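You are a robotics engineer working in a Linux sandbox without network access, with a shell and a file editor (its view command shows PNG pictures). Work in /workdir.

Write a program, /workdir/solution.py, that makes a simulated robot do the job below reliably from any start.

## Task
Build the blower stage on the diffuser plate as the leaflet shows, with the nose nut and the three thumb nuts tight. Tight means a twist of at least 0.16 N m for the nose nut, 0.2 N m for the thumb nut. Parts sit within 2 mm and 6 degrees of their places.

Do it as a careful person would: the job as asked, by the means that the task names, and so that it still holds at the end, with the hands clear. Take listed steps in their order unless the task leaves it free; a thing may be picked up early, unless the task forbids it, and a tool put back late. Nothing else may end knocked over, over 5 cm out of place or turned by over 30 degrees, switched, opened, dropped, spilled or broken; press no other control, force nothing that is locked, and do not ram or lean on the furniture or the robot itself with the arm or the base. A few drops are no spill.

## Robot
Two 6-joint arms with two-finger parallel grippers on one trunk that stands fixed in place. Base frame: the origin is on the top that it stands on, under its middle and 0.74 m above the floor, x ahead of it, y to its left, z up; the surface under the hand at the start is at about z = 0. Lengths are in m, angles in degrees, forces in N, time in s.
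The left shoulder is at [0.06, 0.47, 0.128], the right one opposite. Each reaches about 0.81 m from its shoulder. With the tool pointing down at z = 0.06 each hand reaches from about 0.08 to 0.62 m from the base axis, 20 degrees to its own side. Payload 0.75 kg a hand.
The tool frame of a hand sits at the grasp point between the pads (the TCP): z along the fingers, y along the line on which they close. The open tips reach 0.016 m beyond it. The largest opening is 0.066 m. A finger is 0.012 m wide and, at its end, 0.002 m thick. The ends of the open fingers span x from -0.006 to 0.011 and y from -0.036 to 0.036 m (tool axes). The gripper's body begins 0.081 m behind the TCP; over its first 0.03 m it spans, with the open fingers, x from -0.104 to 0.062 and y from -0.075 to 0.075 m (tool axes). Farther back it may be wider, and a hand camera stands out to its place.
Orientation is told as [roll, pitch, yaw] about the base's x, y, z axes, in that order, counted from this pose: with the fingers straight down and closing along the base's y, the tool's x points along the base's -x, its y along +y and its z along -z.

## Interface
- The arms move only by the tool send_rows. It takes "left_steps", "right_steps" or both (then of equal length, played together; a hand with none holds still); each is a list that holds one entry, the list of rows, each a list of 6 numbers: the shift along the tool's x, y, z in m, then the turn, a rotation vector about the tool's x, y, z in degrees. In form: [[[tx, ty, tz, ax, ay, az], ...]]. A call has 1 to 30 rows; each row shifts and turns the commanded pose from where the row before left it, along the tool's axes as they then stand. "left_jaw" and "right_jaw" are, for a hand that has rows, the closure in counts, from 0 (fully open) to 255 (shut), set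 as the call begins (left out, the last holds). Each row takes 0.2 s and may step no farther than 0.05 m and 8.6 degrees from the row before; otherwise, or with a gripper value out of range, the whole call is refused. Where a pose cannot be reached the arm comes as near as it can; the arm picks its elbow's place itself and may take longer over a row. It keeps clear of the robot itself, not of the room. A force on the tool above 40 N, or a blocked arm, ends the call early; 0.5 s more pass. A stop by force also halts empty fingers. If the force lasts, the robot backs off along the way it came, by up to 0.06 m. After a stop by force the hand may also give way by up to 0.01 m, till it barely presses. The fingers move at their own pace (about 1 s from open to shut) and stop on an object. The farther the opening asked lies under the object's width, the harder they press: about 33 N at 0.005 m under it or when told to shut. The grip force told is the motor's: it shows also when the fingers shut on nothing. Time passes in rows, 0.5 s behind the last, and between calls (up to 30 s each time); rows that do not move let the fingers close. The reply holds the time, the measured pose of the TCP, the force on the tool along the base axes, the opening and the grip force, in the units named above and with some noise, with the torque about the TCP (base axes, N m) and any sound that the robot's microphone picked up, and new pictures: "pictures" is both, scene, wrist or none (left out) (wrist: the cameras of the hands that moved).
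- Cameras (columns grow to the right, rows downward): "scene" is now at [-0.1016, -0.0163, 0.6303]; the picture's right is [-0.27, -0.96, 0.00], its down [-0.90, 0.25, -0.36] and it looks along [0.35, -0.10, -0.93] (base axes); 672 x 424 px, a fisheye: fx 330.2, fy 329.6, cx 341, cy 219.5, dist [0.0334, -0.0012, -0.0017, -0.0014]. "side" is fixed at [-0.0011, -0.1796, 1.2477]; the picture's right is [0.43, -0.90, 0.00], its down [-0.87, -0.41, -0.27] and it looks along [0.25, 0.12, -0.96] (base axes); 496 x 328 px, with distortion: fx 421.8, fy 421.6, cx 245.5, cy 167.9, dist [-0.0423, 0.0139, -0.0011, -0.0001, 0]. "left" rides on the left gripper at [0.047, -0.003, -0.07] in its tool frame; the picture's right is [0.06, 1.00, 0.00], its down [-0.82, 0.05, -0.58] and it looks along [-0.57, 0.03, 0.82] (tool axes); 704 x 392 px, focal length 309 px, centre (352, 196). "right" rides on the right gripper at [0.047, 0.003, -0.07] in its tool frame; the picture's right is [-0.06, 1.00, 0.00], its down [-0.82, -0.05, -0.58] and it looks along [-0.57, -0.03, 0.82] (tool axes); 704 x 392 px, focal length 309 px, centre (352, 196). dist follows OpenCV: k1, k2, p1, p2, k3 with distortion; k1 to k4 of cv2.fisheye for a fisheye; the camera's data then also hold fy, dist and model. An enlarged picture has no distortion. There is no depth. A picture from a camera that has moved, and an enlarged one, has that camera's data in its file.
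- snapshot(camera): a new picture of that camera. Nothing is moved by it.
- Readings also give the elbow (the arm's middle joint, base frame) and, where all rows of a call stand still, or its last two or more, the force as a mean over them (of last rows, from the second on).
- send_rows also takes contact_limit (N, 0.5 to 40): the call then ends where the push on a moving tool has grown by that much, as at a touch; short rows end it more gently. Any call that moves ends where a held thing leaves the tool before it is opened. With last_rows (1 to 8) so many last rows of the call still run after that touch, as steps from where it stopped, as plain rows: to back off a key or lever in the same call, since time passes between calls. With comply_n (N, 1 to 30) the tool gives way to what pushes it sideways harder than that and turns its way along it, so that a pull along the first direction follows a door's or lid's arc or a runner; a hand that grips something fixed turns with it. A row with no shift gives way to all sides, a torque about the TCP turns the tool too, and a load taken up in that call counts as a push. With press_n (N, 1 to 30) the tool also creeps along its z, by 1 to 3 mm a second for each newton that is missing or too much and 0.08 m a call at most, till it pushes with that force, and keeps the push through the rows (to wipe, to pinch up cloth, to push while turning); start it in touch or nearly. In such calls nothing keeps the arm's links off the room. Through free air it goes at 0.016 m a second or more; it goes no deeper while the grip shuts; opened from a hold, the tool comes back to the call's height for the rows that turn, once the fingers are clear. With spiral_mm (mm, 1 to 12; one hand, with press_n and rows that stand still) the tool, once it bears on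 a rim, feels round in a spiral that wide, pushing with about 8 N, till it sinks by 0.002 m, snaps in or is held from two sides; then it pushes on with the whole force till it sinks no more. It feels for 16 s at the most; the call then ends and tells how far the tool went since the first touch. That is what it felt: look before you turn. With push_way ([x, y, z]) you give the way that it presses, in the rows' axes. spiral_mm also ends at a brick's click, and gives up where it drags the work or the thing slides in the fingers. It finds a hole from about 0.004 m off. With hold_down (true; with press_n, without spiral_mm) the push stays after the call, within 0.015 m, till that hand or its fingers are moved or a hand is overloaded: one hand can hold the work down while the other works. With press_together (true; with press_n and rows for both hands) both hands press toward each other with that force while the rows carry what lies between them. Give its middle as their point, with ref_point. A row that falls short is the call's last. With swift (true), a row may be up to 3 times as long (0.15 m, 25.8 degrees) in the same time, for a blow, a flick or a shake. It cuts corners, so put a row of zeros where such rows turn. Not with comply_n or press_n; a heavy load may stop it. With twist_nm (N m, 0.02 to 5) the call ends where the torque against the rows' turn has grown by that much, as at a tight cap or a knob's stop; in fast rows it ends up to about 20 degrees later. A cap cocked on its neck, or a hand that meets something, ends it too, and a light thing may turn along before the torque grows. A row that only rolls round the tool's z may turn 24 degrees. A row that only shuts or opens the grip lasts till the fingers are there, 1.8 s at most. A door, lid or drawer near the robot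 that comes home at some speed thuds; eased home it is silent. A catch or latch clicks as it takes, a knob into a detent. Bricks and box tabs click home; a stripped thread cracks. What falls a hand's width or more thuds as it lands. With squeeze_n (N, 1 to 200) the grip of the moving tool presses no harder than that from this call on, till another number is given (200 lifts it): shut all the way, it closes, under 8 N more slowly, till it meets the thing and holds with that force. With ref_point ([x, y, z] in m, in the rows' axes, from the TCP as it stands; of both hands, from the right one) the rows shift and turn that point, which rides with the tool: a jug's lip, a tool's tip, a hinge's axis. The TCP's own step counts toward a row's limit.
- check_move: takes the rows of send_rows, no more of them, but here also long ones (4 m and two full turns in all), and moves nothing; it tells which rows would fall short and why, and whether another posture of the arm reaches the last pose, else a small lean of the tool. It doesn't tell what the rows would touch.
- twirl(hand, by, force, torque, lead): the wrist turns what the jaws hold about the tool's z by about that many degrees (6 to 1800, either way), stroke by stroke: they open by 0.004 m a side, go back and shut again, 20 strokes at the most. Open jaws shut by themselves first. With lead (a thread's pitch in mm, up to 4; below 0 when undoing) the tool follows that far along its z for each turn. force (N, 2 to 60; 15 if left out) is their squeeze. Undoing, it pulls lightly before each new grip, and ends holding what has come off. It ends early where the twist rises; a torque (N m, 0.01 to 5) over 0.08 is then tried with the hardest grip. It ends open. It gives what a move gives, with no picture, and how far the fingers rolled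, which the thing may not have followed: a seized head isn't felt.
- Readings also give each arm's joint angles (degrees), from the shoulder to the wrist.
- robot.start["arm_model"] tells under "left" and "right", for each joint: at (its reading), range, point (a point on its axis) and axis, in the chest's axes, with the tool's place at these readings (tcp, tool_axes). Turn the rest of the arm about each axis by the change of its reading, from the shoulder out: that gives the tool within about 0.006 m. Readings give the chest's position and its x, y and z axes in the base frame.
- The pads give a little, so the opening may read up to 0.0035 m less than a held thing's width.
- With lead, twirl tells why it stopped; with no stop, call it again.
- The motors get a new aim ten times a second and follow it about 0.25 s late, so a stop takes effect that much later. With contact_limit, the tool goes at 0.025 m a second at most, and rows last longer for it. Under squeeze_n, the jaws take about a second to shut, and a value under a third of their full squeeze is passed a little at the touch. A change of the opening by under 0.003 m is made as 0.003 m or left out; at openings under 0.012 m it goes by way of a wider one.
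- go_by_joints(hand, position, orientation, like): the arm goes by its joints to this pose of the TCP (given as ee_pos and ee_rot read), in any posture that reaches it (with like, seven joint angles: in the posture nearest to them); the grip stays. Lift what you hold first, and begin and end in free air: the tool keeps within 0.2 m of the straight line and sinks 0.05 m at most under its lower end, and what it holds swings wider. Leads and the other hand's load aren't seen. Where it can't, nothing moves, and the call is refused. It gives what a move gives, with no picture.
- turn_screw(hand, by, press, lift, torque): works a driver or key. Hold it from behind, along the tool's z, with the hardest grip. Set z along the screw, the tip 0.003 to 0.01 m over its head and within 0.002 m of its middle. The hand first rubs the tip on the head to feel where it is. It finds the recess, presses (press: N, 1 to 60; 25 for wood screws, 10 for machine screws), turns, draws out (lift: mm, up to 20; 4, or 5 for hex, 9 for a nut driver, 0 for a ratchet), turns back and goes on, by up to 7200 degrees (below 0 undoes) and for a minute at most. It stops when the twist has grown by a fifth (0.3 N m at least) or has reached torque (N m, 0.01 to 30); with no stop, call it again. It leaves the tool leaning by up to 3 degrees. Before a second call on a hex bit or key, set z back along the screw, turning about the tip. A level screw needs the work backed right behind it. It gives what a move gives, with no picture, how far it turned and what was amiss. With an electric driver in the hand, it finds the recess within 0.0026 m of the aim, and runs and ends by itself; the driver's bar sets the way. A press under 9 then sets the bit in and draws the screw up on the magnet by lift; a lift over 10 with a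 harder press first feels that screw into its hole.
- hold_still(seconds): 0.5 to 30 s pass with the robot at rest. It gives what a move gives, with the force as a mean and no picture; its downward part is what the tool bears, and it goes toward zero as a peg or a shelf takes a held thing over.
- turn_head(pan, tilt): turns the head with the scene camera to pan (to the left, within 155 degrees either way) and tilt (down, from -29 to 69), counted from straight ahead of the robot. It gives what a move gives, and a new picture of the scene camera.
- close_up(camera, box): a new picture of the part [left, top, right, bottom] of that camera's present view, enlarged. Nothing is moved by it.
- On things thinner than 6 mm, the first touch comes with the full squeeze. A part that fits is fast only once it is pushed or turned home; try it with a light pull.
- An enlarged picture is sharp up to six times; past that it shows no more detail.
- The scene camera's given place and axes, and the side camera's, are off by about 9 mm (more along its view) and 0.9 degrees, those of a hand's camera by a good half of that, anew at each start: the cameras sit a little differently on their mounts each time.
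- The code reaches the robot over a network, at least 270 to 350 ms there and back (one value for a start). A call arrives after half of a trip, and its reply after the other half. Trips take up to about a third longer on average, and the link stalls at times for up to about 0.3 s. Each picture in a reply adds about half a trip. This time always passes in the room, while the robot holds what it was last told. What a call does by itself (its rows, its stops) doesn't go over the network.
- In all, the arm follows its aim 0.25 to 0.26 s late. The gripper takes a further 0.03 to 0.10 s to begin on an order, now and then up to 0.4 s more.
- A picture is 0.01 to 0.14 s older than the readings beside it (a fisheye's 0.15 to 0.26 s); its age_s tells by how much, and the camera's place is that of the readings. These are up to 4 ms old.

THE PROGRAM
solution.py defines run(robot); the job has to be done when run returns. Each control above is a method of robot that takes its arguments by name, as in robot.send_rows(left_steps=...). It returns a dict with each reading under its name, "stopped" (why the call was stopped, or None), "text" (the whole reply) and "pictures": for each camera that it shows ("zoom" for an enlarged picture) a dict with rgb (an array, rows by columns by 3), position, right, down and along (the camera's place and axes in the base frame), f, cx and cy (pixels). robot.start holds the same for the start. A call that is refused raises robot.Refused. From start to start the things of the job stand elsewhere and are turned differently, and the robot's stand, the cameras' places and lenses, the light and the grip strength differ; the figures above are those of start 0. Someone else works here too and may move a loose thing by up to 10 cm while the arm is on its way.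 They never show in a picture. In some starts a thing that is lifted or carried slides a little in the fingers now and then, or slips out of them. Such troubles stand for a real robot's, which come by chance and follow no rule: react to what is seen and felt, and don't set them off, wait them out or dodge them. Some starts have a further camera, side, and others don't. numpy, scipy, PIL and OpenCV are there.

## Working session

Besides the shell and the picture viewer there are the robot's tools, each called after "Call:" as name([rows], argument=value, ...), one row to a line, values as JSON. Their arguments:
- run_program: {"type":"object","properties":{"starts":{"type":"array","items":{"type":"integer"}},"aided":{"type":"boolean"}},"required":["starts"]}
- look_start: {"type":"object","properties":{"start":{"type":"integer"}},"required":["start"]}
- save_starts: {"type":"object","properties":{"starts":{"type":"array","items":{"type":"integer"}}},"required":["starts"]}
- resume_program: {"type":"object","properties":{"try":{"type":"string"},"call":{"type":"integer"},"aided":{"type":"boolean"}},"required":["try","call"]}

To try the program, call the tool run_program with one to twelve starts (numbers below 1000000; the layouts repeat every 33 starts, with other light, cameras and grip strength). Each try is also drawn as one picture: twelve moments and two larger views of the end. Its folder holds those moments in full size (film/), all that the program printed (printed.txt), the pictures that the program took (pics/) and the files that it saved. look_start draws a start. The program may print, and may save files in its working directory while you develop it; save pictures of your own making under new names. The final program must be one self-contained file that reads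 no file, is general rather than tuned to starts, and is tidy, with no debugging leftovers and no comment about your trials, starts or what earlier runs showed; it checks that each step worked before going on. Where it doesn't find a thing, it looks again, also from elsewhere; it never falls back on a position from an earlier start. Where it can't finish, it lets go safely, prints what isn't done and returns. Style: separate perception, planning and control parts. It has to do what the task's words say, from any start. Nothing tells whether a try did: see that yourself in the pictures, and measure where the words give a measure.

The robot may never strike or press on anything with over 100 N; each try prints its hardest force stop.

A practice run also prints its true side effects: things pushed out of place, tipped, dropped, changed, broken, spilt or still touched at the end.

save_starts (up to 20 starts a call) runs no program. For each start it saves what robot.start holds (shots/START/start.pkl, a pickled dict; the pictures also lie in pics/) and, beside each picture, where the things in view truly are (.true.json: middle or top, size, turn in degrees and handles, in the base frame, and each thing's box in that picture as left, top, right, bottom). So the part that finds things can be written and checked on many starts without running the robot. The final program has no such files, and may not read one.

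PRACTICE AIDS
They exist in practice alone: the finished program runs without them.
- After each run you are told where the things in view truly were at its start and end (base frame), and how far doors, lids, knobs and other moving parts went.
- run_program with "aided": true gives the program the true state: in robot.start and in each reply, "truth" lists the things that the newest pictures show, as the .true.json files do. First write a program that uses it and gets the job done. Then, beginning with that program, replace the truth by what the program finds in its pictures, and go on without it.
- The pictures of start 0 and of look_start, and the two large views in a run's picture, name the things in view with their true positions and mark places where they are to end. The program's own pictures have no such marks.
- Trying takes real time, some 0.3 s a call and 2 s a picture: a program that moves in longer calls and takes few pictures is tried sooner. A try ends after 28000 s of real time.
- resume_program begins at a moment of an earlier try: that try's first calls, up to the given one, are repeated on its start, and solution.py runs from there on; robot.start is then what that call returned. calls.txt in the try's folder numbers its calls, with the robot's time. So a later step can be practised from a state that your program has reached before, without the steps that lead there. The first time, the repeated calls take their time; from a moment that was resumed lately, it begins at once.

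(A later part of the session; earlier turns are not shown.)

View /workdir/runs/043_start122/film.png

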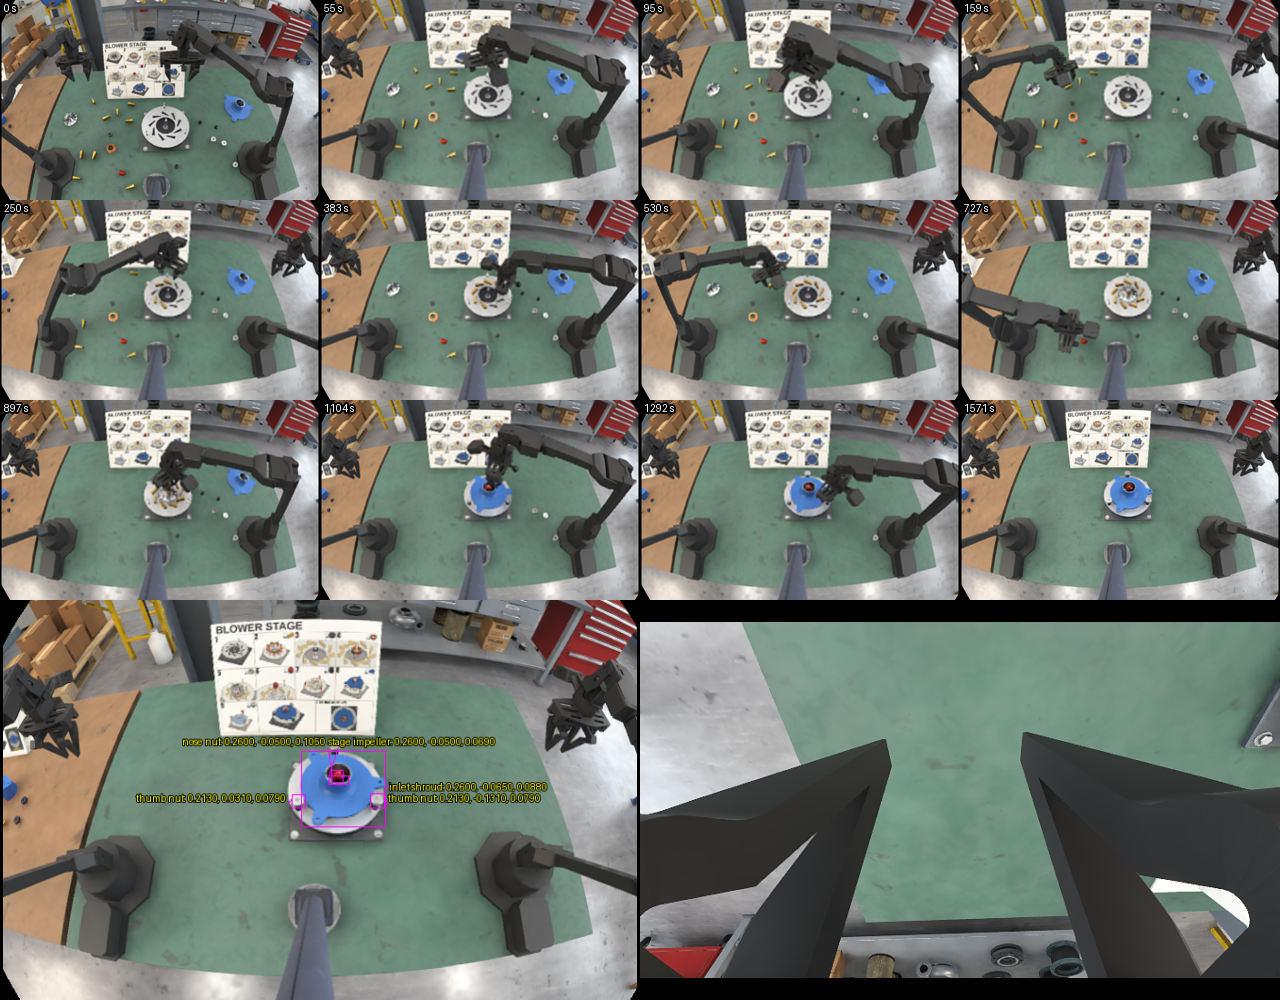

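```bash
cd /workdir && cat src/d_see.py
```

```text
# ======================================================================================
# Perception: pictures, and models laid over their edges.
# ======================================================================================

class View:
    """A picture together with the pose of its camera."""

    def __init__(self, picture, camera):
        self.rgb = np.ascontiguousarray(picture["rgb"], np.float32)
        self.camera = camera
        self.focal = np.array([picture["f"], picture.get("fy", picture["f"])])
        self.centre = np.array([picture["cx"], picture["cy"]]) - 0.5
        self.fisheye = picture["dist"] if picture.get("model") == "fisheye" else None
        self.size = np.array(self.rgb.shape[1::-1])
        self._tensors = {}

    def tones(self):
        return 16 * np.sqrt(self.rgb)

    @property
    def eye(self):
        return self.camera[:3, 3]

    def project(self, points):
        local = (np.asarray(points, float) - self.eye) @ self.camera[:3, :3]
        if self.fisheye is None:
            flat = local[..., :2] / np.maximum(local[..., 2:], 1e-3)
        else:
            angle = np.arctan2(np.linalg.norm(local[..., :2], axis=-1), local[..., 2])
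            bent = angle * (1 + sum(k * angle ** (2 * i + 2) for i, k in enumerate(self.fisheye)))
            flat = unit(local[..., :2]) * bent[..., None]
        return flat * self.focal + self.centre

    def ground(self, pixels, height):
        """Where the rays of these pixels meet a level plane. Not for a fisheye."""
        flat = (np.asarray(pixels, float) - self.centre) / self.focal
        rays = np.concatenate([flat, np.ones_like(flat[..., :1])], -1) @ self.camera[:3, :3].T
        return self.eye + rays * (height - self.eye[2]) / np.minimum(rays[..., 2:], -1e-3)

    def shows(self, pixels, margin=2):
        return np.all((pixels >= margin) & (pixels <= self.size - 1 - margin), axis=-1)

    def sample(self, image, pixels):
        pixels = pixels.astype(np.float32)
        return cv2.remap(image, pixels[..., 0], pixels[..., 1], cv2.INTER_LINEAR)

    def falls_in(self, mask, points):
        """Which of these points show within a mask."""
        pixels = np.clip(np.round(self.project(points)) + 1, 0, self.size + 1).astype(int)
        return np.pad(mask, 1)[pixels[..., 1], pixels[..., 0]] > 0

    def pixels_per_mm(self, point):
        local = (point - self.eye) @ self.camera[:3, :3]
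        return self.focal[0] * MM / max(local[2], 0.02)

    def contrast(self, blur):
        """The products xx, xy and yy of the picture's slopes, summed over its colours."""
        blur = round(blur * 2) / 2
        if blur not in self._tensors:
            smooth = cv2.GaussianBlur(self.tones, (0, 0), blur)
            x, y = cv2.Sobel(smooth, -1, 1, 0) * blur / 8, cv2.Sobel(smooth, -1, 0, 1) * blur / 8
            self._tensors[blur] = np.dstack([(x * x).sum(2), (x * y).sum(2), (y * y).sum(2)])
        return self._tensors[blur]

    def covered(self, bodies, margin=0.0, slack=0.0):
        """A mask of the pixels that these convex clouds hide, with a margin in pixels and a slack in m."""
        mask = np.zeros(self.rgb.shape[:2], np.uint8)
        for body in bodies:
            depths = (body - self.eye) @ self.camera[:3, 2] - 0.012
            ahead, behind = depths > 0, depths <= 0
            if not ahead.any():
                continue
            shares = depths[ahead, None] / (depths[ahead, None] - depths[behind])
            cut = body[ahead, None] + (body[behind] - body[ahead, None]) * shares[..., None]
            hull = cv2.convexHull(np.round(self.project(np.vstack([body[ahead], *cut]))).astype(np.int32))
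            rim = margin + slack * self.focal[0] / max(depths.mean(), 0.1)
            cv2.fillConvexPoly(mask, hull, 1)
            cv2.polylines(mask, [hull], True, 1, max(1, round(2 * rim)))
        return mask


def told_camera(picture):
    """A camera's pose in the base frame, as the robot tells it."""
    u, _, v = np.linalg.svd(np.c_[picture["right"], picture["down"], picture["along"]])
    return pose(u @ v, picture["position"])


def plate_outline():
    """The edges of the plate's bright top, which lies to the right of the way that each runs."""
    rim, ways = ring(PLATE_RADIUS, PLATE_TOP, 150)
    return joined([border(transform(pocket, POCKET_CORNERS), 2.5 * MM) for pocket in POCKETS]
                  + [ring(BORE_RADIUS, PLATE_TOP, 80), (rim, -ways)])


def profiles(view, image, points, ways, reach, hidden):
    """Cuts through the image across model edges, from their left to their right as seen from above.

    Gives the pixels of the points, the cuts' directions, the steps along them, the image's slope
    at each step, and which cuts are in free view.
    """
    pixels = view.project(points)
    along = unit(view.project(points + ways * 0.1 * MM) - pixels)
    across = np.c_[-along[:, 1], along[:, 0]]
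    steps = np.arange(-reach - 3, reach + 3.1, 0.5)
    cuts = pixels[:, None] + across[:, None] * steps[None, :, None]
    values = sum(view.sample(image, cuts + along[:, None] * side) for side in (-1, 0, 1)) / 3
    free = view.shows(cuts[:, 0]) & view.shows(cuts[:, -1])
    if hidden is not None:
        free &= view.sample(hidden, pixels[None])[0] == 0
    return pixels, across, steps, 2 * gaussian_filter1d(values, 1.6, axis=1, order=1), free


def peaks_of(strength, steps, reach):
    middle = strength[:, 1:-1]
    peaks = (middle >= strength[:, :-2]) & (middle > strength[:, 2:]) & (abs(steps[1:-1]) <= reach)
    return np.pad(peaks, ((0, 0), (1, 1)))


def peak_place(strength, steps, index):
    index = np.clip(index, 1, len(steps) - 2)
    before, top, after = (strength[np.arange(len(index)), index + k] for k in (-1, 0, 1))
    return steps[index] + 0.25 * np.clip((before - after) / np.minimum(before - 2 * top + after, -1e-6), -1, 1)


def solve_edges(misfit, unknowns, spread, scale):
    """Robust Gauss-Newton steps under a prior about zero. Gives the unknowns and their covariance."""
    prior = np.diag(1 / spread ** 2)
    for _ in range(3):
        errors = misfit(unknowns)
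        slopes = np.stack([(misfit(unknowns + step) - errors) / 1e-5 for step in np.eye(len(spread)) * 1e-5], 1)
        weights = 1 / (1 + (errors / scale) ** 2) ** 2 / (2.5 * scale) ** 2
        covariance = np.linalg.inv(slopes.T @ (slopes * weights[:, None]) + prior)
        unknowns = unknowns - covariance @ (slopes.T @ (weights * errors) + prior @ unknowns)
    return unknowns, covariance


def fit_camera(view, doubt, blockers=()):
    """Corrects a view's camera pose by the plate's edges, which may lie up to doubt pixels off.

    Gives the covariance of the pose, or None if the plate is not made out.
    """
    points, ways = plate_outline()
    grey = view.rgb.mean(2)
    hidden = view.covered(blockers, 3)
    start, unknowns = view.camera, np.zeros(7)
    spread = np.r_[[20 * MM] * 3, [3 * DEG] * 3, 0.5]
    for reach in [r for r in (16, 11, 7, 4.5) if r <= doubt] + [3, 2, 2]:
        pixels, across, steps, slope, free = profiles(view, grey, points, ways, reach, hidden)
        peaks = peaks_of(slope, steps, reach) & (slope > np.maximum(4, 0.4 * slope.max(1))[:, None])
        found = free & peaks.any(1)
        if found.sum() < 60:
            view.camera = start
            return None
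        last = len(steps) - 1 - np.argmax(peaks[:, ::-1], 1)
        edges = pixels + across * peak_place(slope, steps, last)[:, None]

        def misfit(values):
            view.camera = nudged(start, values[:6])
            return ((view.project(points[found]) - edges[found]) * across[found]).sum(1) - values[6]

        unknowns, covariance = solve_edges(misfit, unknowns, spread, max(0.35, reach / 4))
        errors = misfit(unknowns)
    if (abs(errors) < 0.6).sum() < max(60, 0.45 * free.sum()):
        view.camera = start
        return None
    return covariance[:6, :6]


def search_plate(view, middle, half_width, turn):
    """Looks for the pattern of pockets near a point, and turned up to an angle. Gives the plate's pose."""
    count = round(half_width / MM) + 100
    offsets = np.arange(-count, count + 1) * MM
    grid = np.stack(np.broadcast_arrays(middle[0] + offsets[None], middle[1] + offsets[:, None], PLATE_TOP), -1)
    pixels = view.project(grid)
    valid = view.shows(pixels).astype(np.float32)
    bright = np.clip((view.sample(view.rgb.mean(2), pixels) - 110) / 50, -1, 1) * valid
    bright -= valid * cv2.blur(bright, (25, 25)) / np.maximum(cv2.blur(valid, (25, 25)), 0.1)
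    best = None
    for yaw in np.arange(-turn, turn + 1e-6, 2 * DEG):
        pattern = np.ones((201, 201), np.float32)
        for pocket in POCKETS:
            outline = transform(pose(rot_z(yaw)) @ pocket, POCKET_CORNERS)[:, :2] / MM + 100
            cv2.fillPoly(pattern, [np.round(outline * 16).astype(np.int32)], -1, shift=4)
        cv2.circle(pattern, (100, 100), round(BORE_RADIUS / MM), -1, -1)
        scores = cv2.matchTemplate(bright, pattern - cv2.blur(pattern, (25, 25)), cv2.TM_CCORR)
        _, score, _, (column, row) = cv2.minMaxLoc(scores)
        if best is None or score > best[0]:
            best = score, pose(rot_z(yaw), grid[row + 100, column + 100] * [1, 1, 0])
    return best[1]


def free_edges(view, shape, frame, hidden):
    """The edges of a shape that the view should show: their points and ways, in the shape's frame."""
    points, ways = shape.edges(transform(inverse(frame), view.eye))
    pixels = view.project(transform(frame, points))
    free = view.shows(pixels, 5)
    if hidden is not None:
        free &= view.sample(hidden, pixels[None])[0] == 0
    return points[free], ways[free]


def slide_over(view, shape, frame, axes, span, hidden):
    """Slides a shape along two axes to where its edges lie best on the picture's. Gives a score and the pose."""
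    points, ways = free_edges(view, shape, frame, hidden)
    if len(points) < 25:
        return 0.0, frame
    points, ways = transform(frame, points), ways @ frame[:3, :3].T
    pixels = view.project(points)
    along = unit(view.project(points + ways * 0.1 * MM) - pixels)
    scale = view.pixels_per_mm(frame[:3, 3])
    step = max(0.35 * MM, 1.2 * MM / scale, span / 14)
    shifts = np.stack(np.meshgrid(*[np.arange(-round(span / step), round(span / step) + 1) * step] * 2), -1)
    shifts = shifts.reshape(-1, 2)
    slopes = np.stack([(view.project(points + axis * MM) - pixels) / MM for axis in axes])
    tensor = view.sample(view.contrast(max(1.0, 0.45 * step / MM * scale)), pixels + np.tensordot(shifts, slopes, 1))
    x, y = along.T
    across = np.sqrt(np.maximum(tensor[..., 0] * y * y - 2 * tensor[..., 1] * x * y + tensor[..., 2] * x * x, 0))
    aside = np.sqrt(np.maximum(tensor[..., 0] + tensor[..., 2] - across ** 2, 0))
    clean = np.maximum(across - 1.5 * aside, 0)
    scores = (clean / (clean + 5)).mean(1)
    return scores.max(), shifted(frame, shifts[scores.argmax()] @ np.array(axes))


class Fit:
    """A shape laid over a picture: its pose, and the number and the share of its edge points that were found."""

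    def __init__(self, frame, found=0, sought=1):
        self.frame, self.found, self.share = frame, found, found / sought


def fit_shape(view, shape, frame, pivot, spread, hidden, expected=None):
    """Draws a shape onto the picture's edges.

    It may shift along and turn about the pivot's axes; spread tells how far from the expected pose.
    """
    expected = frame if expected is None else expected
    arm = inverse(pivot) @ expected
    unknowns = step_between(pivot, frame @ inverse(arm))
    scale = view.pixels_per_mm(frame[:3, 3])
    tight = max(1.5, 0.22 * scale)
    for reach in (max(3.0, 0.9 * scale), max(2.5, 0.5 * scale), max(2.0, 0.35 * scale), tight):
        points, ways = free_edges(view, shape, frame, hidden)
        if len(points) < 25:
            return Fit(frame)
        pixels, across, steps, slope, free = profiles(view, view.tones, transform(frame, points),
                                                      ways @ frame[:3, :3].T, reach, None)
        strength = np.linalg.norm(slope, axis=2)
        peaks = peaks_of(strength, steps, reach) & (strength > 3)
        found = free & peaks.any(1)
        if found.sum() < 15:
            return Fit(frame)
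        best = np.argmax(peaks * np.sqrt(strength) * np.exp(-0.5 * (steps / (0.6 * reach)) ** 2), 1)
        edges = pixels + across * peak_place(strength, steps, best)[:, None]

        def misfit(values):
            seen = view.project(transform(nudged(pivot, values) @ arm, points[found]))
            return ((seen - edges[found]) * across[found]).sum(1)

        unknowns = solve_edges(misfit, unknowns, np.asarray(spread), reach / 3)[0]
        frame = nudged(pivot, unknowns) @ arm
    return Fit(frame, (abs(misfit(unknowns)) < 0.5 * tight).sum(), len(points))


def swivelled(shape, frame, angle):
    """A shape's pose after a turn about the vertical through its middle."""
    middle = transform(frame, UP * shape.height / 2)
    return pose(rot_z(angle), middle) @ pose(None, -middle) @ frame


def refit_resting(view, shape, frame, hidden, span=4 * MM, turn=0.0):
    """Fits a shape that rests near a known pose, turned about the vertical by an angle at most."""
    tries = [slide_over(view, shape, swivelled(shape, frame, angle), np.eye(3)[:2], span, hidden)
             for angle in np.linspace(-turn, turn, 1 + 2 * math.ceil(turn / (60 * MM / shape.radius * DEG)))]
    spread = [5 * MM, 5 * MM, 0.7 * MM, 0.3 * DEG, 0.3 * DEG, 10 * DEG]
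    fits = [fit_shape(view, shape, start, pose(None, start[:3, 3]), spread, hidden)
            for _, start in sorted(tries, key=lambda entry: -entry[0])[:2]]
    return max(fits, key=lambda fit: fit.share)


def fit_held(view, kind, tool, opening, expected):
    """Fits the part between the fingers. It may have slid along them, or swung about their closing line.

    The shroud may have turned about its axis too, which shows at its lugs alone.
    """
    hidden = view.covered(fingers(tool, opening), 0.6 * view.pixels_per_mm(tool[:3, 3]))
    pivot = nudged(tool, np.r_[TIPS, 0, 0, 0])
    spread = [4 * MM, 0.7 * MM, 4 * MM, 1.5 * DEG, 8 * DEG, (5 if kind is SHROUD else 2) * DEG]

    def best_from(frames):
        fits = [fit_shape(view, kind.shape, frame, pivot, spread, hidden, expected) for frame in frames]
        return max(fits, key=lambda fit: fit.found if kind is SHROUD else fit.share)

    def slid_and_swung(frame):
        swung = [pivot @ pose(rot_y(swing * DEG)) @ inverse(pivot) @ frame
                 for swing in (0, -3, 3, -7, 7, -12, 12, -18, 18)]
        tries = [slide_over(view, kind.shape, start, tool[:3, [0, 2]].T, 5 * MM, hidden) for start in swung]
        return best_from([frame] + [start for _, start in sorted(tries, key=lambda entry: -entry[0])[:3]])

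    fit = slid_and_swung(expected)
    for _ in range(2 if kind is SHROUD else 0):
        fit = best_from([fit.frame @ pose(rot_z(turn * DEG)) for turn in sorted(np.arange(-8, 8.1, 0.8), key=abs)])
        fit = slid_and_swung(fit.frame)
    return fit
```

```bash
cd /workdir && cat src/b_parts.py; cat dev/kept.py
```

```text
def border(corners, spacing, margin=1.2 * MM):
    """Points along a closed polygon, and the way that it runs at each."""
    return joined([line(a, b, spacing, margin) for a, b in zip(corners, np.roll(corners, -1, 0))])


def line(first, second, spacing, margin):
    length = np.linalg.norm(second - first)
    margin = min(margin, length / 3)
    steps = np.linspace(margin, length - margin, max(2, round(length / spacing)))
    return first + unit(second - first) * steps[:, None], np.tile(unit(second - first), (len(steps), 1))


def ring(radius, height, count):
    """Points along a level circle, anticlockwise, and the way that it runs at each."""
    points = circle(radius, height, count)
    return points, unit(np.cross(UP, points))


def joined(lines):
    return tuple(np.vstack(column) for column in zip(*lines))


def wedge(length, thin, thick, height=0.0):
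    """The corners of a wedge, anticlockwise; its thick end points along x."""
    return np.array([[length / 2, -thick / 2, height], [length / 2, thick / 2, height],
                     [-length / 2, thin / 2, height], [-length / 2, -thin / 2, height]])


# ======================================================================================
# The things. The plate's frame is the world: its origin is on the bench under the shaft,
# and its x points to a stud. A part's origin is the middle of its underside.
# ======================================================================================

class Turned:
    """A part that is round about its z. Its profile is given as (radius, height) in mm."""

    CELL = 0.1 * MM

    def __init__(self, profile, rims, tiers=()):
        self.profile = np.array(profile, float) * MM
        self.radius, self.height = self.profile.max(0)
        self.lines = [ring(r, z, int(np.clip(r / (0.3 * MM), 24, 96))) for r, z in self.profile[list(rims)]]
        self.hull = np.vstack([circle(r, z, 20) for r, z in self.profile])
        self.hull = self.hull[ConvexHull(self.hull).vertices]
        self.tiers = [drum(r * MM, z * MM) for r, z in tiers] or [self.hull]
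        self.pieces = [self.hull]
        section = np.zeros((round(self.height / self.CELL) + 5, round(self.radius / self.CELL) + 3), np.uint8)
        cv2.fillPoly(section, [np.round((self.profile / self.CELL + [0, 2]) * 16).astype(np.int32)], 1, shift=4)
        self.section = cv2.erode(section, np.ones((3, 3), np.uint8))

    def edges(self, eye):
        """The rims and the outline that are seen from a point: their points and their ways."""
        lines = list(self.lines)
        distance, bearing = math.hypot(eye[0], eye[1]), math.atan2(eye[1], eye[0])
        for (r0, z0), (r1, z1) in zip(self.profile, self.profile[1:]):
            if z1 - z0 > 1.9 * MM:
                cosine = (r0 + (r1 - r0) * (eye[2] - z0) / (z1 - z0)) / max(distance, MM)
                for side in (-1, 1) if abs(cosine) < 1 else ():
                    way = heading(bearing + side * math.acos(cosine))
                    lines.append(line(way * r0 + UP * z0, way * r1 + UP * z1, 1.5 * MM, 0.8 * MM))
        points, ways = joined(lines)
        rays = points[:, None] + unit(eye - points)[:, None] * np.geomspace(0.4 * MM, 80 * MM, 30)[:, None]
        rows = np.clip(rays[..., 2] / self.CELL + 2.5, 0, self.section.shape[0] - 1).astype(int)
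        columns = np.clip(np.hypot(rays[..., 0], rays[..., 1]) / self.CELL + 0.5,
                          0, self.section.shape[1] - 1).astype(int)
        seen = ~self.section[rows, columns].any(1)
        return points[seen], ways[seen]


def sleeve(bore, radius, height):
    return Turned([(bore, 1), (bore + 1, 0), (radius - 1, 0), (radius, 1), (radius, height - 1),
                   (radius - 1, height), (bore + 1, height), (bore, height - 1)], [0, 2, 3, 4, 5, 6, 7])


class Impeller(Turned):
    """A disc with a hub. Its blades count toward its outline only."""

    def __init__(self):
        super().__init__([(4.3, 0), (40, 0), (40, 4), (20, 8), (10, 22), (9, 32), (9, 45), (8, 46), (4.3, 46)],
                         [2, 6, 7, 8], [(41, 32), (9, 46)])
        self.pieces = [np.vstack([self.hull, circle(39 * MM, 14 * MM, 20), circle(22 * MM, 32 * MM, 20)])]


class Shroud(Turned):
    """A disc with a neck, and three lugs for the studs."""

    def __init__(self):
        super().__init__([(40, 0), (80, 0), (80, 5.9), (38, 5.9), (27, 18), (27, 45), (26, 46), (24.2, 46),
                          (24, 18)], [2, 5, 7], [(80, 6), (38, 18), (27, 46)])
        top = 5.9 * MM
        points, ways = self.lines[0]
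        between = abs(wrap(np.arctan2(points[:, 1], points[:, 0]), 120 * DEG)) > 13 * DEG
        self.lines[0] = points[between], ways[between]
        points, ways = ring(12.1 * MM, top, 24)
        outer = points[:, 0] > 4 * MM
        lug = joined([ring(3.2 * MM, top, 12), (points[outer], ways[outer])]
                     + [line(np.array([3.8, 11.5 * side, 5.9]) * MM, np.array([-14, 15.5 * side, 5.9]) * MM,
                             2.5 * MM, 2 * MM) for side in (-1, 1)])
        for stud in STUDS:
            seat = pose(rot_z(math.atan2(stud[1], stud[0])), stud)
            self.lines.append((transform(seat, lug[0]), lug[1] @ seat[:3, :3].T))
            body = np.vstack([drum(12.1 * MM, top), drum(15.5 * MM, top) - [16 * MM, 0, 0]])
            self.tiers.append(transform(seat, body))
        self.pieces = self.tiers[:1] + self.tiers[2:]
        self.hull = np.vstack(self.tiers[3:] + [self.hull])
        self.hull = self.hull[ConvexHull(self.hull).vertices]
        self.radius = STUD_CIRCLE + 12.1 * MM


class Vane:
    """A wedge with chamfered top and bottom edges. Of one that is sunk in its pocket, only the upper part shows."""

    def __init__(self, sunk=False):
        self.radius, self.height = 20 * MM, 21 * MM
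        inner, outer = np.array([36.3, 2.35, 10]) * MM, np.array([38, 4, 12]) * MM
        rings = [wedge(*outer, POCKET_DEPTH)] if sunk else [wedge(*inner), wedge(*outer, 1.25 * MM)]
        rings += [wedge(*outer, 19.75 * MM), wedge(*inner, 21 * MM)]
        self.lines = joined([border(corners, 1.8 * MM) for corners in rings]
                            + [line(a, b, 1.8 * MM, 1.2 * MM) for a, b in zip(rings[-3], rings[-2])])
        self.hull = np.vstack(rings)
        self.tiers = self.pieces = [self.hull]
        self.faces = ConvexHull(self.hull).equations

    def edges(self, eye):
        points, ways = self.lines
        ahead = points + unit(eye - points) * 0.5 * MM
        seen = (ahead @ self.faces[:, :3].T + self.faces[:, 3]).max(1) > 0
        return points[seen], ways[seen]


class Lump:
    """The rough shape of a part that has come to rest in no known way."""

    def __init__(self, cloud):
        self.cloud, self.hull = cloud, cloud[ConvexHull(cloud, qhull_options="QJ").vertices]
        self.tiers = self.pieces = [self.hull]
        self.radius, self.height = np.linalg.norm(cloud[:, :2], axis=1).max(), cloud[:, 2].max()


class Kind:
    """A kind of part.

    Its width and the fingertips' height (in mm) tell where it is held. Its seats are where it belongs, its
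    entries the heights at which it has to be in line on the way down, its attitudes the ways that it can rest.
    A nut's thread is its pitch and the twist at which it is tight; its travel is how far it screws down.
    Showing is what is seen of a part in its seat.
    """

    def __init__(self, name, shape, colour, width, tips, seats, entries, tipped=(), thread=None, showing=None):
        self.name, self.shape, self.colour, self.thread = name, shape, colour, thread
        self.width, self.tips = width * MM, tips * MM
        self.seats, self.entries, self.showing = seats, entries, showing or shape
        self.travel, self.rough = THREAD_TURNS * thread[0] if thread else 0.0, isinstance(shape, Lump)
        self.attitudes = [pose(turn, -UP * (shape.hull @ turn[2]).min()) for turn in (np.eye(3), *tipped)]

    def at_rest(self, frame):
        """Where a part comes to rest if it is let go at a pose: it tips about its lowest point."""
        up = max((frame[:3, :3] @ attitude[2, :3] for attitude in self.attitudes), key=lambda way: way[2])
        if is_lying(frame) and isinstance(self.shape, Turned):
            up = unit(UP - frame[:3, 2] * frame[2, 2])
        corners = transform(frame, self.shape.hull)
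        foot = corners[corners[:, 2].argmin()]
        axis = np.cross(up, UP)
        frame = pose(rot(unit(axis) * math.asin(np.linalg.norm(axis))), foot) @ pose(None, -foot) @ frame
        return raised(frame, -transform(frame, self.shape.hull)[:, 2].min())


PLATE_TOP = 50 * MM
PLATE_RADIUS = 106 * MM
BORE_RADIUS, BORE_FLOOR = 42.85 * MM, 32 * MM
FLANGE_TOP, SHAFT_TOP, STUD_TOP = 35.5 * MM, 102.4 * MM, 89.5 * MM
POCKET_CORNERS = wedge(38.8 * MM, 4.72 * MM, 12.89 * MM)
POCKET_DEPTH = 6 * MM
POCKETS = [pose(rot_z((55.05 + 40 * k) * DEG), 60.4 * MM * heading((40 * k - 2.3) * DEG) + UP * PLATE_TOP)
           for k in range(9)]
STUD_CIRCLE = 94.05 * MM
STUDS = [STUD_CIRCLE * heading(120 * DEG * k) for k in range(3)]

COLLAR_TOP, HUB_TOP, SPACER_TOP, LUG_TOP = 45.7 * MM, 91.8 * MM, 66 * MM, 72 * MM
ON_ITS_SIDE, UPSIDE_DOWN = rot_y(90 * DEG), rot_y(180 * DEG)
THREAD_TURNS = 6


def on_shaft(height):
    return [pose(None, UP * height)]


def on_studs(height):
    return [pose(None, stud + UP * height) for stud in STUDS]


VANE = Kind("diffuser vane", Vane(), "brass", 38, 10, [raised(pocket, -POCKET_DEPTH) for pocket in POCKETS],
            [PLATE_TOP], [rot_x(90 * DEG) @ rot_z(6 * DEG)], showing=Vane(sunk=True))
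COLLAR = Kind("shaft collar", sleeve(4.33, 11, 10), "grey", 22, 3, on_shaft(FLANGE_TOP), [SHAFT_TOP], [ON_ITS_SIDE])
SEAL = Kind("labyrinth seal", sleeve(12.33, 20.5, 12), "orange", 41, 4, on_shaft(BORE_FLOOR),
            [COLLAR_TOP, FLANGE_TOP], [ON_ITS_SIDE])
IMPELLER = Kind("impeller", Impeller(), "grey", 18, 36, on_shaft(COLLAR_TOP), [SHAFT_TOP])
NOSE_NUT = Kind("nose nut", Turned([(4.2, 1), (5.2, 0), (10, 0), (11.35, 1.1), (11.35, 12), (10.8, 13.2), (10, 16.5),
                                    (8.2, 20), (5.3, 23.5), (2.7, 25.5), (0, 26.3), (0, 13), (4.2, 13)], range(5)),
                "red", 22, 3, on_shaft(HUB_TOP), [SHAFT_TOP], [ON_ITS_SIDE], (1.25 * MM, 0.16))
SPACER = Kind("spacer sleeve", sleeve(3.35, 8, 16), "grey", 16, 5, on_studs(PLATE_TOP), [STUD_TOP], [ON_ITS_SIDE])
SHROUD = Kind("inlet shroud", Shroud(), "blue", 54, 28, on_shaft(SPACER_TOP), [STUD_TOP])
THUMB_NUT = Kind("thumb nut", Turned([(3.3, 0), (8, 0), (8, 5), (13, 5), (13, 14), (12, 15), (4.35, 15), (3.3, 14)],
                                     [0, 1, 3, 4, 5, 6, 7]), "grey", 26, 5, on_studs(LUG_TOP), [STUD_TOP],
                 [ON_ITS_SIDE, UPSIDE_DOWN], (1.0 * MM, 0.2))
KINDS = [VANE, COLLAR, SEAL, IMPELLER, NOSE_NUT, SPACER, SHROUD, THUMB_NUT]

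PINS = [drum(4 * MM, SHAFT_TOP), drum(12 * MM, FLANGE_TOP)] + [drum(3 * MM, STUD_TOP) + stud for stud in STUDS]
PLATE_FOOT = box((-105, 105), (-105, 105), (0, 18))
PLATE_BODIES = ([PLATE_FOOT, drum(BORE_RADIUS, BORE_FLOOR), *PINS]
                + [np.array([radius * heading(angle + side * 7.5 * DEG) + UP * height for side in (-1, 0, 1)
                             for radius in (BORE_RADIUS, PLATE_RADIUS) for height in (0, PLATE_TOP)])
                   for angle in np.arange(0, 360, 15) * DEG])
LEAFLET_WIDTH = 430 * MM
LEAFLET_SLABS = [box((0.575 * z - 3, 310 - 0.575 * z), (-222, 222), (z, z + 10)) for z in range(0, 270, 10)]

# The robot's feet and its mast, as upright cylinders in its base frame: x, y, radius and height.
ROBOT_POSTS = np.array([(0.06, side, *size) for side in (-0.47, 0.47) for size in ((0.104, 0.01), (0.066, 0.15))]
                       + [(0.007, 0, 0.05, 0.01), (0.007, 0, 0.03, 0.06)]
                       + [(0.007 - 0.17 * z, 0, 0.022, z + 0.05) for z in np.arange(0.05, 0.6, 0.05)])

# The gripper, in the tool frame. A finger's y counts outward from its tip's inner face.
FULL_OPENING = 66 * MM
TIPS = np.array([3.8, 0, 15.5]) * MM
FINGER_BLADE = np.array([[x, y, z] for z, xs, ys in ((16, (-1.5, 9.8), (0, 2.2)), (-42, (-18, 21), (3.5, 22)))
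                         for x in xs for y in ys]) * MM
FINGER_ROOT = np.array([[x, y, z] for x in (-20, 22) for y in (4, 58) for z in (-39, -60)]) * MM


def fingers(tool, opening):
    """The convex pieces of the two fingers."""
    return [transform(tool, (piece + [0, opening / 2, 0]) * [1, side, 1])
            for piece in (FINGER_BLADE, FINGER_ROOT) for side in (-1, 1)]


def block(xs, ys, zs, spacing=18):
    """Points on the faces of a box, which is given in mm."""
    axes = [np.linspace(*span, 2 + int((span[1] - span[0]) / spacing)) for span in (xs, ys, zs)]
    grid = np.stack(np.meshgrid(*axes), -1).reshape(-1, 3)
    return grid[((grid == grid.min(0)) | (grid == grid.max(0))).any(1)] * MM


@functools.lru_cache(None)
def finger_cloud(opening):
    """Points on the fingers, close enough together that no stud passes between them."""
    tip, knee = FINGER_BLADE[:4], FINGER_BLADE[4:]
    finger = np.vstack([border((tip + (knee - tip) * share)[[0, 1, 3, 2]], 5 * MM, 0)[0]
                        for share in np.linspace(0, 1, 9) ** 1.5] + [block((-20, 22), (4, 46), (-50, -42), 9)])
    return np.vstack([(finger + [0, opening / 2, 0]) * [1, side, 1] for side in (-1, 1)])


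HAND_CLOUD = np.vstack([block((-104, 62), (-75, 75), (-111, -81)), block((30, 70), (-24, 24), (-100, -62)),
                        block((-45, 45), (-45, 45), (-230, -125))])
HAND_CAMERA = {"rgb": np.zeros((392, 704, 3), np.float32), "f": 309, "cx": 352, "cy": 196}
import sys,glob,pickle
for f in sorted(glob.glob('/workdir/src/*.py')): exec(compile(open(f).read(),f,'exec'))
sys.path.insert(0,'/workdir'); from mont import montage
np.set_printoptions(precision=3, suppress=True, linewidth=200)
def kept(run):
    K=pickle.load(open(glob.glob(f'/workdir/runs/{run}/kept.pkl')[0] if '/' not in run else run+'/kept.pkl','rb'))
    for k in K:
        if 'rgb' in k and k['rgb'].ndim<3: k['rgb']=cv2.imdecode(k['rgb'],1)
    return K
def viewof(k):
    v=View(k,k['camera'].copy()); v.joints=k.get('joints'); return v
def bgr(k): return np.ascontiguousarray((k['rgb'] if isinstance(k,dict) else k.rgb.astype(np.uint8))[:,:,::-1])
def dots(im,uv,col=(0,0,255),r=1.0):
    for u in np.asarray(uv).reshape(-1,2):
        if abs(u).max()<5000: cv2.circle(im,(int(u[0]*16),int(u[1]*16)),int(16*r),col,-1,cv2.LINE_AA,4)
    return im
def sheet(ims,cols,scale=1.0,out='/workdir/v/a.png'):
    h=max(i.shape[0] for i in ims); w=max(i.shape[1] for i in ims); rows=-(-len(ims)//cols)
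    S=np.zeros((rows*h,cols*w,3),np.uint8)
    for n,i in enumerate(ims): S[n//cols*h:n//cols*h+i.shape[0],n%cols*w:n%cols*w+i.shape[1]]=i
    cv2.imwrite(out,cv2.resize(S,None,fx=scale,fy=scale,interpolation=cv2.INTER_AREA if scale<1 else cv2.INTER_CUBIC))
def tagim(im,t): cv2.putText(im,str(t),(3,14),0,.5,(0,255,255),1,cv2.LINE_AA); return im
def overlay(v,kind,T,im=None,hidden=None,col=(0,0,255)):
    im=bgr(v) if im is None else im
    P,W=free_edges(v,kind.shape,T,hidden); return dots(im,v.project(transform(T,P)),col,.8)
KN={k.name:k for k in KINDS}
def runlog(run): return pickle.load(open(glob.glob(f'/workdir/runs/{run}/log.pkl')[0],'rb'))
def told(r,h): return pose(Rotation.from_euler('xyz',r[h+'_ee_rot'],degrees=True).as_matrix()@FINGERS_DOWN,np.array(r[h+'_ee_pos'])-[0.06,.47 if h=='left' else -.47,.128])
def replay(run,h):
    aim=None; out=[]
    for i,(n,k,r) in enumerate(runlog(run)):
        if n=='go_by_joints' and k['hand']==h: aim=told({h+'_ee_pos':k['position'],h+'_ee_rot':k['orientation']},h)
        if n=='send_rows' and h+'_steps' in k:
            for row in k[h+'_steps'][0]: aim=nudged(aim,np.r_[row[:3],np.radians(row[3:])])
            out.append((i,r['clock'],len(k[h+'_steps'][0]),backward(aim),backward(told(r,h)),r))
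    return out
def survey(run):
    """views with final calibration"""
    K=kept(run); M={}
    for k in K:
        if k['tag']=='model':
            m=ArmModel(k['side'],k['rough']); m._adopt(k['unknowns']); M[k['side']]=m; B=Bench(k['base'],find_mat(viewof(K[0])),k['leaflet'])
    B.base=pose(rot_z(math.atan2(*(M['left'].base-M['right'].base)[:2,3]*[-1,1])),(M['left'].base+M['right'].base)[:3,3]*[.5,.5,0])@pose(None,[-.06,0,0])
    V=[]
    for k in K:
        if k['tag'] in('plate','survey'):
            v=viewof(k); v.camera=M[k['side']].camera(k['joints']); v.tool=M[k['side']].tool(k['joints']); v.k=k; v.model=M[k['side']]; V.append(v)
    return B,M,V
def states(run): return pickle.load(open(glob.glob(f'/workdir/runs/{run}/states.pkl')[0],'rb'))
def benchof(S):
    B=Bench(S['base'],S['mat'],S['leaflet']); B.loose,B.seated=([Part(KINDS[k],f) for k,f,d in S[n]] for n in('loose','seated')); M={}
    for s,A in S['arms'].items(): M[s]=ArmModel(s,A['rough']); M[s]._adopt(A['unknowns']); M[s].sightings=A['sightings']
    return B,M
def show(K,idx,cols=3,scale=.75):
    ims=[]
    for i in idx:
        v=viewof(K[i]); im=bgr(v)
        for tag,k,f,sh in K[i].get('fits',[])[-1:]: overlay(v,KINDS[k],f,im)
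        ims.append(tagim(im,f"{i} {[(t,KINDS[k].name[-6:],round(sh,2)) for t,k,f,sh in K[i].get('fits',[])]}"))
    sheet(ims,cols,scale)
```

```bash
cd /workdir && cat src/e_map.py
```

```text
# ======================================================================================
# Perception: the map of the bench.
# ======================================================================================

class Part:
    """A part at rest."""

    def __init__(self, kind, frame):
        self.kind, self.frame = kind, frame

    @property
    def upright(self):
        return is_upright(self.frame)

    @property
    def middle(self):
        return transform(self.frame, UP * self.kind.shape.height / 2)

    def bodies(self):
        shape = self.kind.shape
        return [transform(self.frame, tier) for tier in (shape.tiers if self.upright else [shape.hull])]


def footprints_overlap(first, second):
    outlines = [cv2.convexHull(np.float32(np.vstack(part.bodies())[:, :2] / MM)) for part in (first, second)]
    return cv2.intersectConvexConvex(*outlines)[0] > 0.2 * min(map(cv2.contourArea, outlines))


def greenness(logs):
    return logs[..., 1] - 0.6 * logs[..., 0] - 0.4 * logs[..., 2]


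def mat_coloured(logs):
    return (greenness(logs) > 0.09) & (logs.argmax(-1) == 1) & (abs(logs[..., 0] - logs[..., 2]) < 0.3)


def find_mat(view):
    """The outline of the mat that covers the bench, or None."""
    xs, ys = np.arange(-0.6, 0.7, 4 * MM), np.arange(-0.9, 0.9, 4 * MM)
    pixels = view.project(np.stack(np.broadcast_arrays(xs[None], ys[:, None], 0.0), -1))
    green = mat_coloured(np.log(view.sample(cv2.GaussianBlur(view.rgb, (0, 0), 1), pixels) + 6))
    green = cv2.morphologyEx(green.astype(np.uint8), cv2.MORPH_OPEN, np.ones((7, 7)))
    patches = [patch for patch in cv2.findContours(green, cv2.RETR_EXTERNAL, cv2.CHAIN_APPROX_SIMPLE)[0]
               if cv2.contourArea(patch) > 1500]
    if not patches:
        return None
    corners = cv2.boxPoints(cv2.minAreaRect(np.vstack(patches)))
    return np.c_[corners * 4 * MM + [xs[0], ys[0]], np.zeros(4)]


def find_leaflet(view, tolerance):
    """The pose of the middle of the leaflet's foot, with x pointing behind it. None if its width is not right."""
    xs, ys = np.arange(0.11, 0.42, 2 * MM), np.arange(-0.6, 0.6, 2 * MM)
    pixels = view.project(np.stack(np.broadcast_arrays(xs[None], ys[:, None], 0.0), -1))
    darkest = view.sample(view.rgb.min(2), pixels)
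    white = (darkest > (np.median(darkest[:, :25]) + np.percentile(darkest, 95)) / 2).astype(np.uint8)
    white &= 1 - view.sample(view.covered([circle(PLATE_RADIUS, PLATE_TOP, 24)], 2), pixels)
    count, labels, stats, _ = cv2.connectedComponentsWithStats(white)
    if count < 2:
        return None
    sheet = labels == 1 + np.argmax(stats[1:, cv2.CC_STAT_AREA])
    front = np.c_[xs[sheet.argmax(1)], ys][sheet.any(1)]
    best = np.zeros(len(front), bool)
    for yaw in np.arange(-30, 30, 0.5) * DEG:
        depths = front @ heading(yaw)[:2]
        near = abs(depths[:, None] - depths[::5]) < 3 * MM
        if near.sum(0).max() > best.sum():
            best, turn = near[:, near.sum(0).argmax()], yaw
    ends = front[best][[0, -1]]
    if abs(np.linalg.norm(ends[1] - ends[0]) - LEAFLET_WIDTH) > tolerance:
        return None
    return pose(rot_z(turn), [*ends.mean(0), 0])


def outside(view, pieces, frame, pixels):
    """How many pixels each of these lies outside of a shape's silhouette."""
    distances = []
    for piece in pieces:
        projected = view.project(transform(frame, piece))
        corners = projected[cv2.convexHull(projected.astype(np.float32), returnPoints=False)[:, 0]]
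        normals = unit(np.roll(corners, -1, 0) - corners)[:, ::-1] * [1, -1]
        distances.append((pixels @ normals.T - (corners * normals).sum(1)).max(1))
    return np.min(distances, 0)


def fit_silhouette(view, kind, attitude, outline, centre):
    """Lays a resting part over the outline of a patch. Gives its pose, and the misfit in pixels."""
    shape = kind.shape
    middle = transform(attitude, shape.pieces[0].mean(0))
    spot = view.ground(centre, middle[2]) * [1, 1, 0]

    def frame_of(values):
        return pose(rot_z(values[2]), spot + [values[0], values[1], 0]) @ pose(None, -middle * [1, 1, 0]) @ attitude

    def misfit(values):
        return outside(view, shape.pieces, frame_of(values), outline) - values[3]

    def cost(values):
        return math.sqrt(np.mean(np.minimum(misfit(values) ** 2, (2 * scale) ** 2)) + 0.3 * values[3] ** 2)

    scale = 1 + 0.02 * shape.radius / MM * view.pixels_per_mm(spot)
    period = 120 if kind is SHROUD else 360 if kind is VANE or is_lying(attitude) else 1
    starts = sorted((np.array([0, 0, yaw * DEG, 0.0]) for yaw in range(0, period, 15)),
                    key=lambda values: np.abs(misfit(values)).mean())
    chosen, fits = [], []
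    for values in starts:
        if all(abs(wrap(values[2] - other[2], period * DEG)) > period * DEG / 9 for other in chosen):
            chosen.append(values)
    for values in chosen[:6]:
        spread = np.array([0.05, 0.05, 20 if period > 1 else 1e-4, 0.3])
        for width in (3 * scale, scale):
            values = solve_edges(misfit, values, spread, width)[0]
        fits.append(values)
    best = min(fits, key=cost)
    return frame_of(best), cost(best) / scale


class Patch:
    """Pixels of one colour family that stand out from the mat."""

    def __init__(self, view, family, pixels, contour, logs, blind):
        self.mask = cv2.fillPoly(np.zeros_like(pixels), [contour if family == "blue" else cv2.convexHull(contour)], 1)
        outline = cv2.findContours(self.mask, cv2.RETR_EXTERNAL, cv2.CHAIN_APPROX_NONE)[0][0][:, 0]
        free = cv2.dilate(blind, np.ones((5, 5)))[outline[:, 1], outline[:, 0]] == 0
        self.outline, self.whole = outline[free][::1 + free.sum() // 120].astype(float), free.mean()
        self.box, self.centre = np.r_[outline.min(0), outline.max(0)], outline.mean(0)
        self.spot = view.ground(self.centre, 0.01)
        self.detail, self.steepness = view.pixels_per_mm(self.spot), unit(view.eye - self.spot)[2]
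        self.area = self.mask.sum() * (MM / self.detail) ** 2
        self.colour = family
        if family == "warm":
            red, green, blue = np.median(logs[(self.mask & pixels if (self.mask & pixels).any() else self.mask) > 0], 0)
            self.colour = "brass" if red - green < 0.5 else "orange" if green - blue > 0.2 else "red"

    def candidates(self):
        """The kinds of part that the patch might be."""
        if self.whole < 0.6 or self.steepness < 0.55:
            return []
        return [kind for kind in KINDS if kind.colour == self.colour
                and (0.2 if kind is VANE else 0.9) < self.area / kind.shape.radius ** 2 < 11]


def find_patches(view, hidden, backdrop):
    """The warm, blue and grey patches on the mat, and a mask of the bare mat.

    Grey does not stand out in the pixels of the backdrop.
    """
    logs, open_mat = np.log(cv2.GaussianBlur(view.rgb, (0, 0), 0.7) + 6), (hidden | backdrop) == 0
    mat = mat_coloured(logs) & open_mat
    if mat.sum() < 2000:
        return [], np.zeros_like(mat)
    typical = np.median(logs[mat], 0)
    logs -= typical
    light = logs.mean(2)
    mat &= light > -0.8
    span = (int(50 * view.pixels_per_mm(view.ground(view.centre, 0))) | 1,) * 2
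    around = cv2.blur(light * mat, span) / (cv2.blur(mat.astype(np.float32), span) + 0.02)
    warmth, glare = logs[..., 0] - logs[..., 2], (view.rgb[..., 0] > 225) & open_mat
    warm, blue = warmth > np.where(glare, 0.24, 0.42), warmth < -0.36
    labels = cv2.connectedComponents((warm | glare).astype(np.uint8))[1]
    tinted = np.bincount(labels[warm], minlength=labels.max() + 1) > 0.3 * np.bincount(labels.ravel())
    warm, coloured = tinted[labels], warm
    grey = ((-greenness(logs) > 0.62 * greenness(typical)) | (light < around - 0.6)) & ~warm & ~blue
    blind, patches = np.pad(hidden[1:-1, 1:-1], 1, constant_values=1), []
    for family, mask in (("blue", blue), ("warm", warm), ("grey", grey)):
        blind = blind | backdrop if family == "grey" else blind
        pixels = cv2.morphologyEx((mask & (blind == 0)).astype(np.uint8), cv2.MORPH_OPEN, np.ones((3, 3)))
        pixels = cv2.morphologyEx(pixels, cv2.MORPH_CLOSE, np.ones((3, 3)))
        for contour in cv2.findContours(pixels, cv2.RETR_EXTERNAL, cv2.CHAIN_APPROX_NONE)[0]:
            detail = view.pixels_per_mm(view.ground(contour[0, 0], 0.01))
            if cv2.contourArea(cv2.convexHull(contour)) > max(25, 80 * detail ** 2):
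                patches.append(Patch(view, family, pixels & (coloured | ~warm), contour, logs, blind))
        for patch in patches:
            blind = blind | cv2.dilate(patch.mask, np.ones((3, 3)))
    return patches, (blind == 0) & ~(warm | blue | grey | glare)


def identify(view, patch, hidden, bench):
    """The part that a patch is, or None. Parts are expected upright, and one that has tumbled is expected most."""
    found = []
    for kind in filter(bench.free_seats, patch.candidates()):
        tumbled = kind in bench.tumbled
        for attitude in kind.attitudes:
            frame, misfit = fit_silhouette(view, kind, attitude, patch.outline, patch.centre)
            if misfit < 1.9:
                turn = 5 * DEG if patch.colour in ("brass", "red", "blue") or is_lying(attitude) else 0
                fit = refit_resting(view, kind.shape, frame, hidden, 9 * MM, turn)
                score = fit.share - 0.1 * misfit - 0.2 * (not is_upright(attitude) and not tumbled)
                if score > 0.33:
                    found.append((score + 0.2 * (tumbled and bench.lacks(kind)), Part(kind, fit.frame)))
    return max(found, key=lambda entry: entry[0])[1] if found else None


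class Bench:
    """What is known to stand where."""

    SHARP = 1.9

    def __init__(self, base, mat, leaflet):
        self.base, self.mat, self.leaflet = base, mat, leaflet
        self.loose, self.seated, self.tumbled = [], [], {NOSE_NUT}

    def free_seats(self, kind):
        taken = [part.frame[:3, 3] for part in self.seated if part.kind is kind]
        return [seat for seat in kind.seats if all(np.linalg.norm(seat[:3, 3] - place) > 0.01 for place in taken)]

    def loose_ones(self, kind):
        return [part for part in self.loose if part.kind is kind]

    def lacks(self, kind):
        return len(self.loose_ones(kind)) < len(self.free_seats(kind))

    def drop_surplus(self):
        """Forgets the parts of any kind of which there seem to be too many, since one of them is mistaken."""
        self.loose = [part for part in self.loose if len(self.loose_ones(part.kind)) <= len(self.free_seats(part.kind))]

    def robot_bodies(self):
        return [transform(self.base, drum(radius, height) + [x, y, 0]) for x, y, radius, height in ROBOT_POSTS]

    def room_from_robot(self, tool, opening):
        """How far a hand keeps from the robot's feet and mast."""
        x, y, radius, height = ROBOT_POSTS.T
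        tool = inverse(self.base) @ tool
        if (np.hypot(tool[0, 3] - x, tool[1, 3] - y) - radius).min() > 0.2:
            return 0.1
        points = transform(tool, np.vstack([HAND_CLOUD, finger_cloud(opening)])[::3])[..., None]
        return np.maximum(np.hypot(points[:, 0] - x, points[:, 1] - y) - radius, points[:, 2] - height).min()

    def set_bodies(self):
        """The leaflet, and the parts that are in their seats."""
        return ([transform(self.leaflet, slab) for slab in LEAFLET_SLABS]
                + [body for part in self.seated for body in part.bodies()])

    def on_mat(self, points, margin):
        outline = self.mat[:, :2].astype(np.float32)
        return np.array([cv2.pointPolygonTest(outline, (x, y), True) > margin for x, y in points[:, :2]])

    def hidden(self, view, hand):
        """Masks of the pixels that can't show a part on the mat, and of those that show it before the plate."""
        backdrop = view.covered([PLATE_FOOT * [1, 1, 0]], 2, 2 * MM)
        hidden = (view.covered(hand, 2, 0.8 * MM) | view.covered(self.set_bodies(), 1, 2 * MM)
                  | view.covered(self.robot_bodies(), 1, 4 * MM) | (1 - view.covered([self.mat])))
        return hidden | view.covered(PLATE_BODIES, 1, 2 * MM) & (1 - backdrop), backdrop

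    def enter(self, part):
        """Puts a part on the map, in place of those that it would overlap."""
        self.loose = [other for other in self.loose if not footprints_overlap(part, other)] + [part]

    def mask_of_parts(self, view):
        return view.covered([body for part in self.loose for body in part.bodies()], 1, 4 * MM) > 0

    def explains(self, view, patch):
        return (patch.mask & self.mask_of_parts(view)).sum() > 0.75 * patch.mask.sum()

    def update(self, view, hand):
        """Takes in a picture. Gives the patches that need a closer look, and a mask of the bare mat."""
        hidden, backdrop = self.hidden(view, hand)
        patches, bare = find_patches(view, hidden, backdrop)
        for part in list(self.loose):
            outline = view.covered([transform(part.frame, piece) for piece in part.kind.shape.pieces]) > 0
            shown = (outline & ((hidden | backdrop) == 0)).sum()
            expected = 0.4 * (part.kind.shape.radius / MM * view.pixels_per_mm(part.middle)) ** 2
            if shown > max(60, expected, 0.6 * outline.sum()) and (outline & bare).sum() > 0.93 * shown:
                self.loose.remove(part)
        doubts = []
        for patch in patches:
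            if not patch.candidates() or abs(patch.spot[:2]).max() < PLATE_FOOT.max() or self.explains(view, patch):
                continue
            if patch.detail < self.SHARP and max(patch.box[2:] - patch.box[:2]) < 150:
                doubts.append(patch)
            elif part := identify(view, patch, hidden, self):
                self.enter(part)
        return doubts, bare
```

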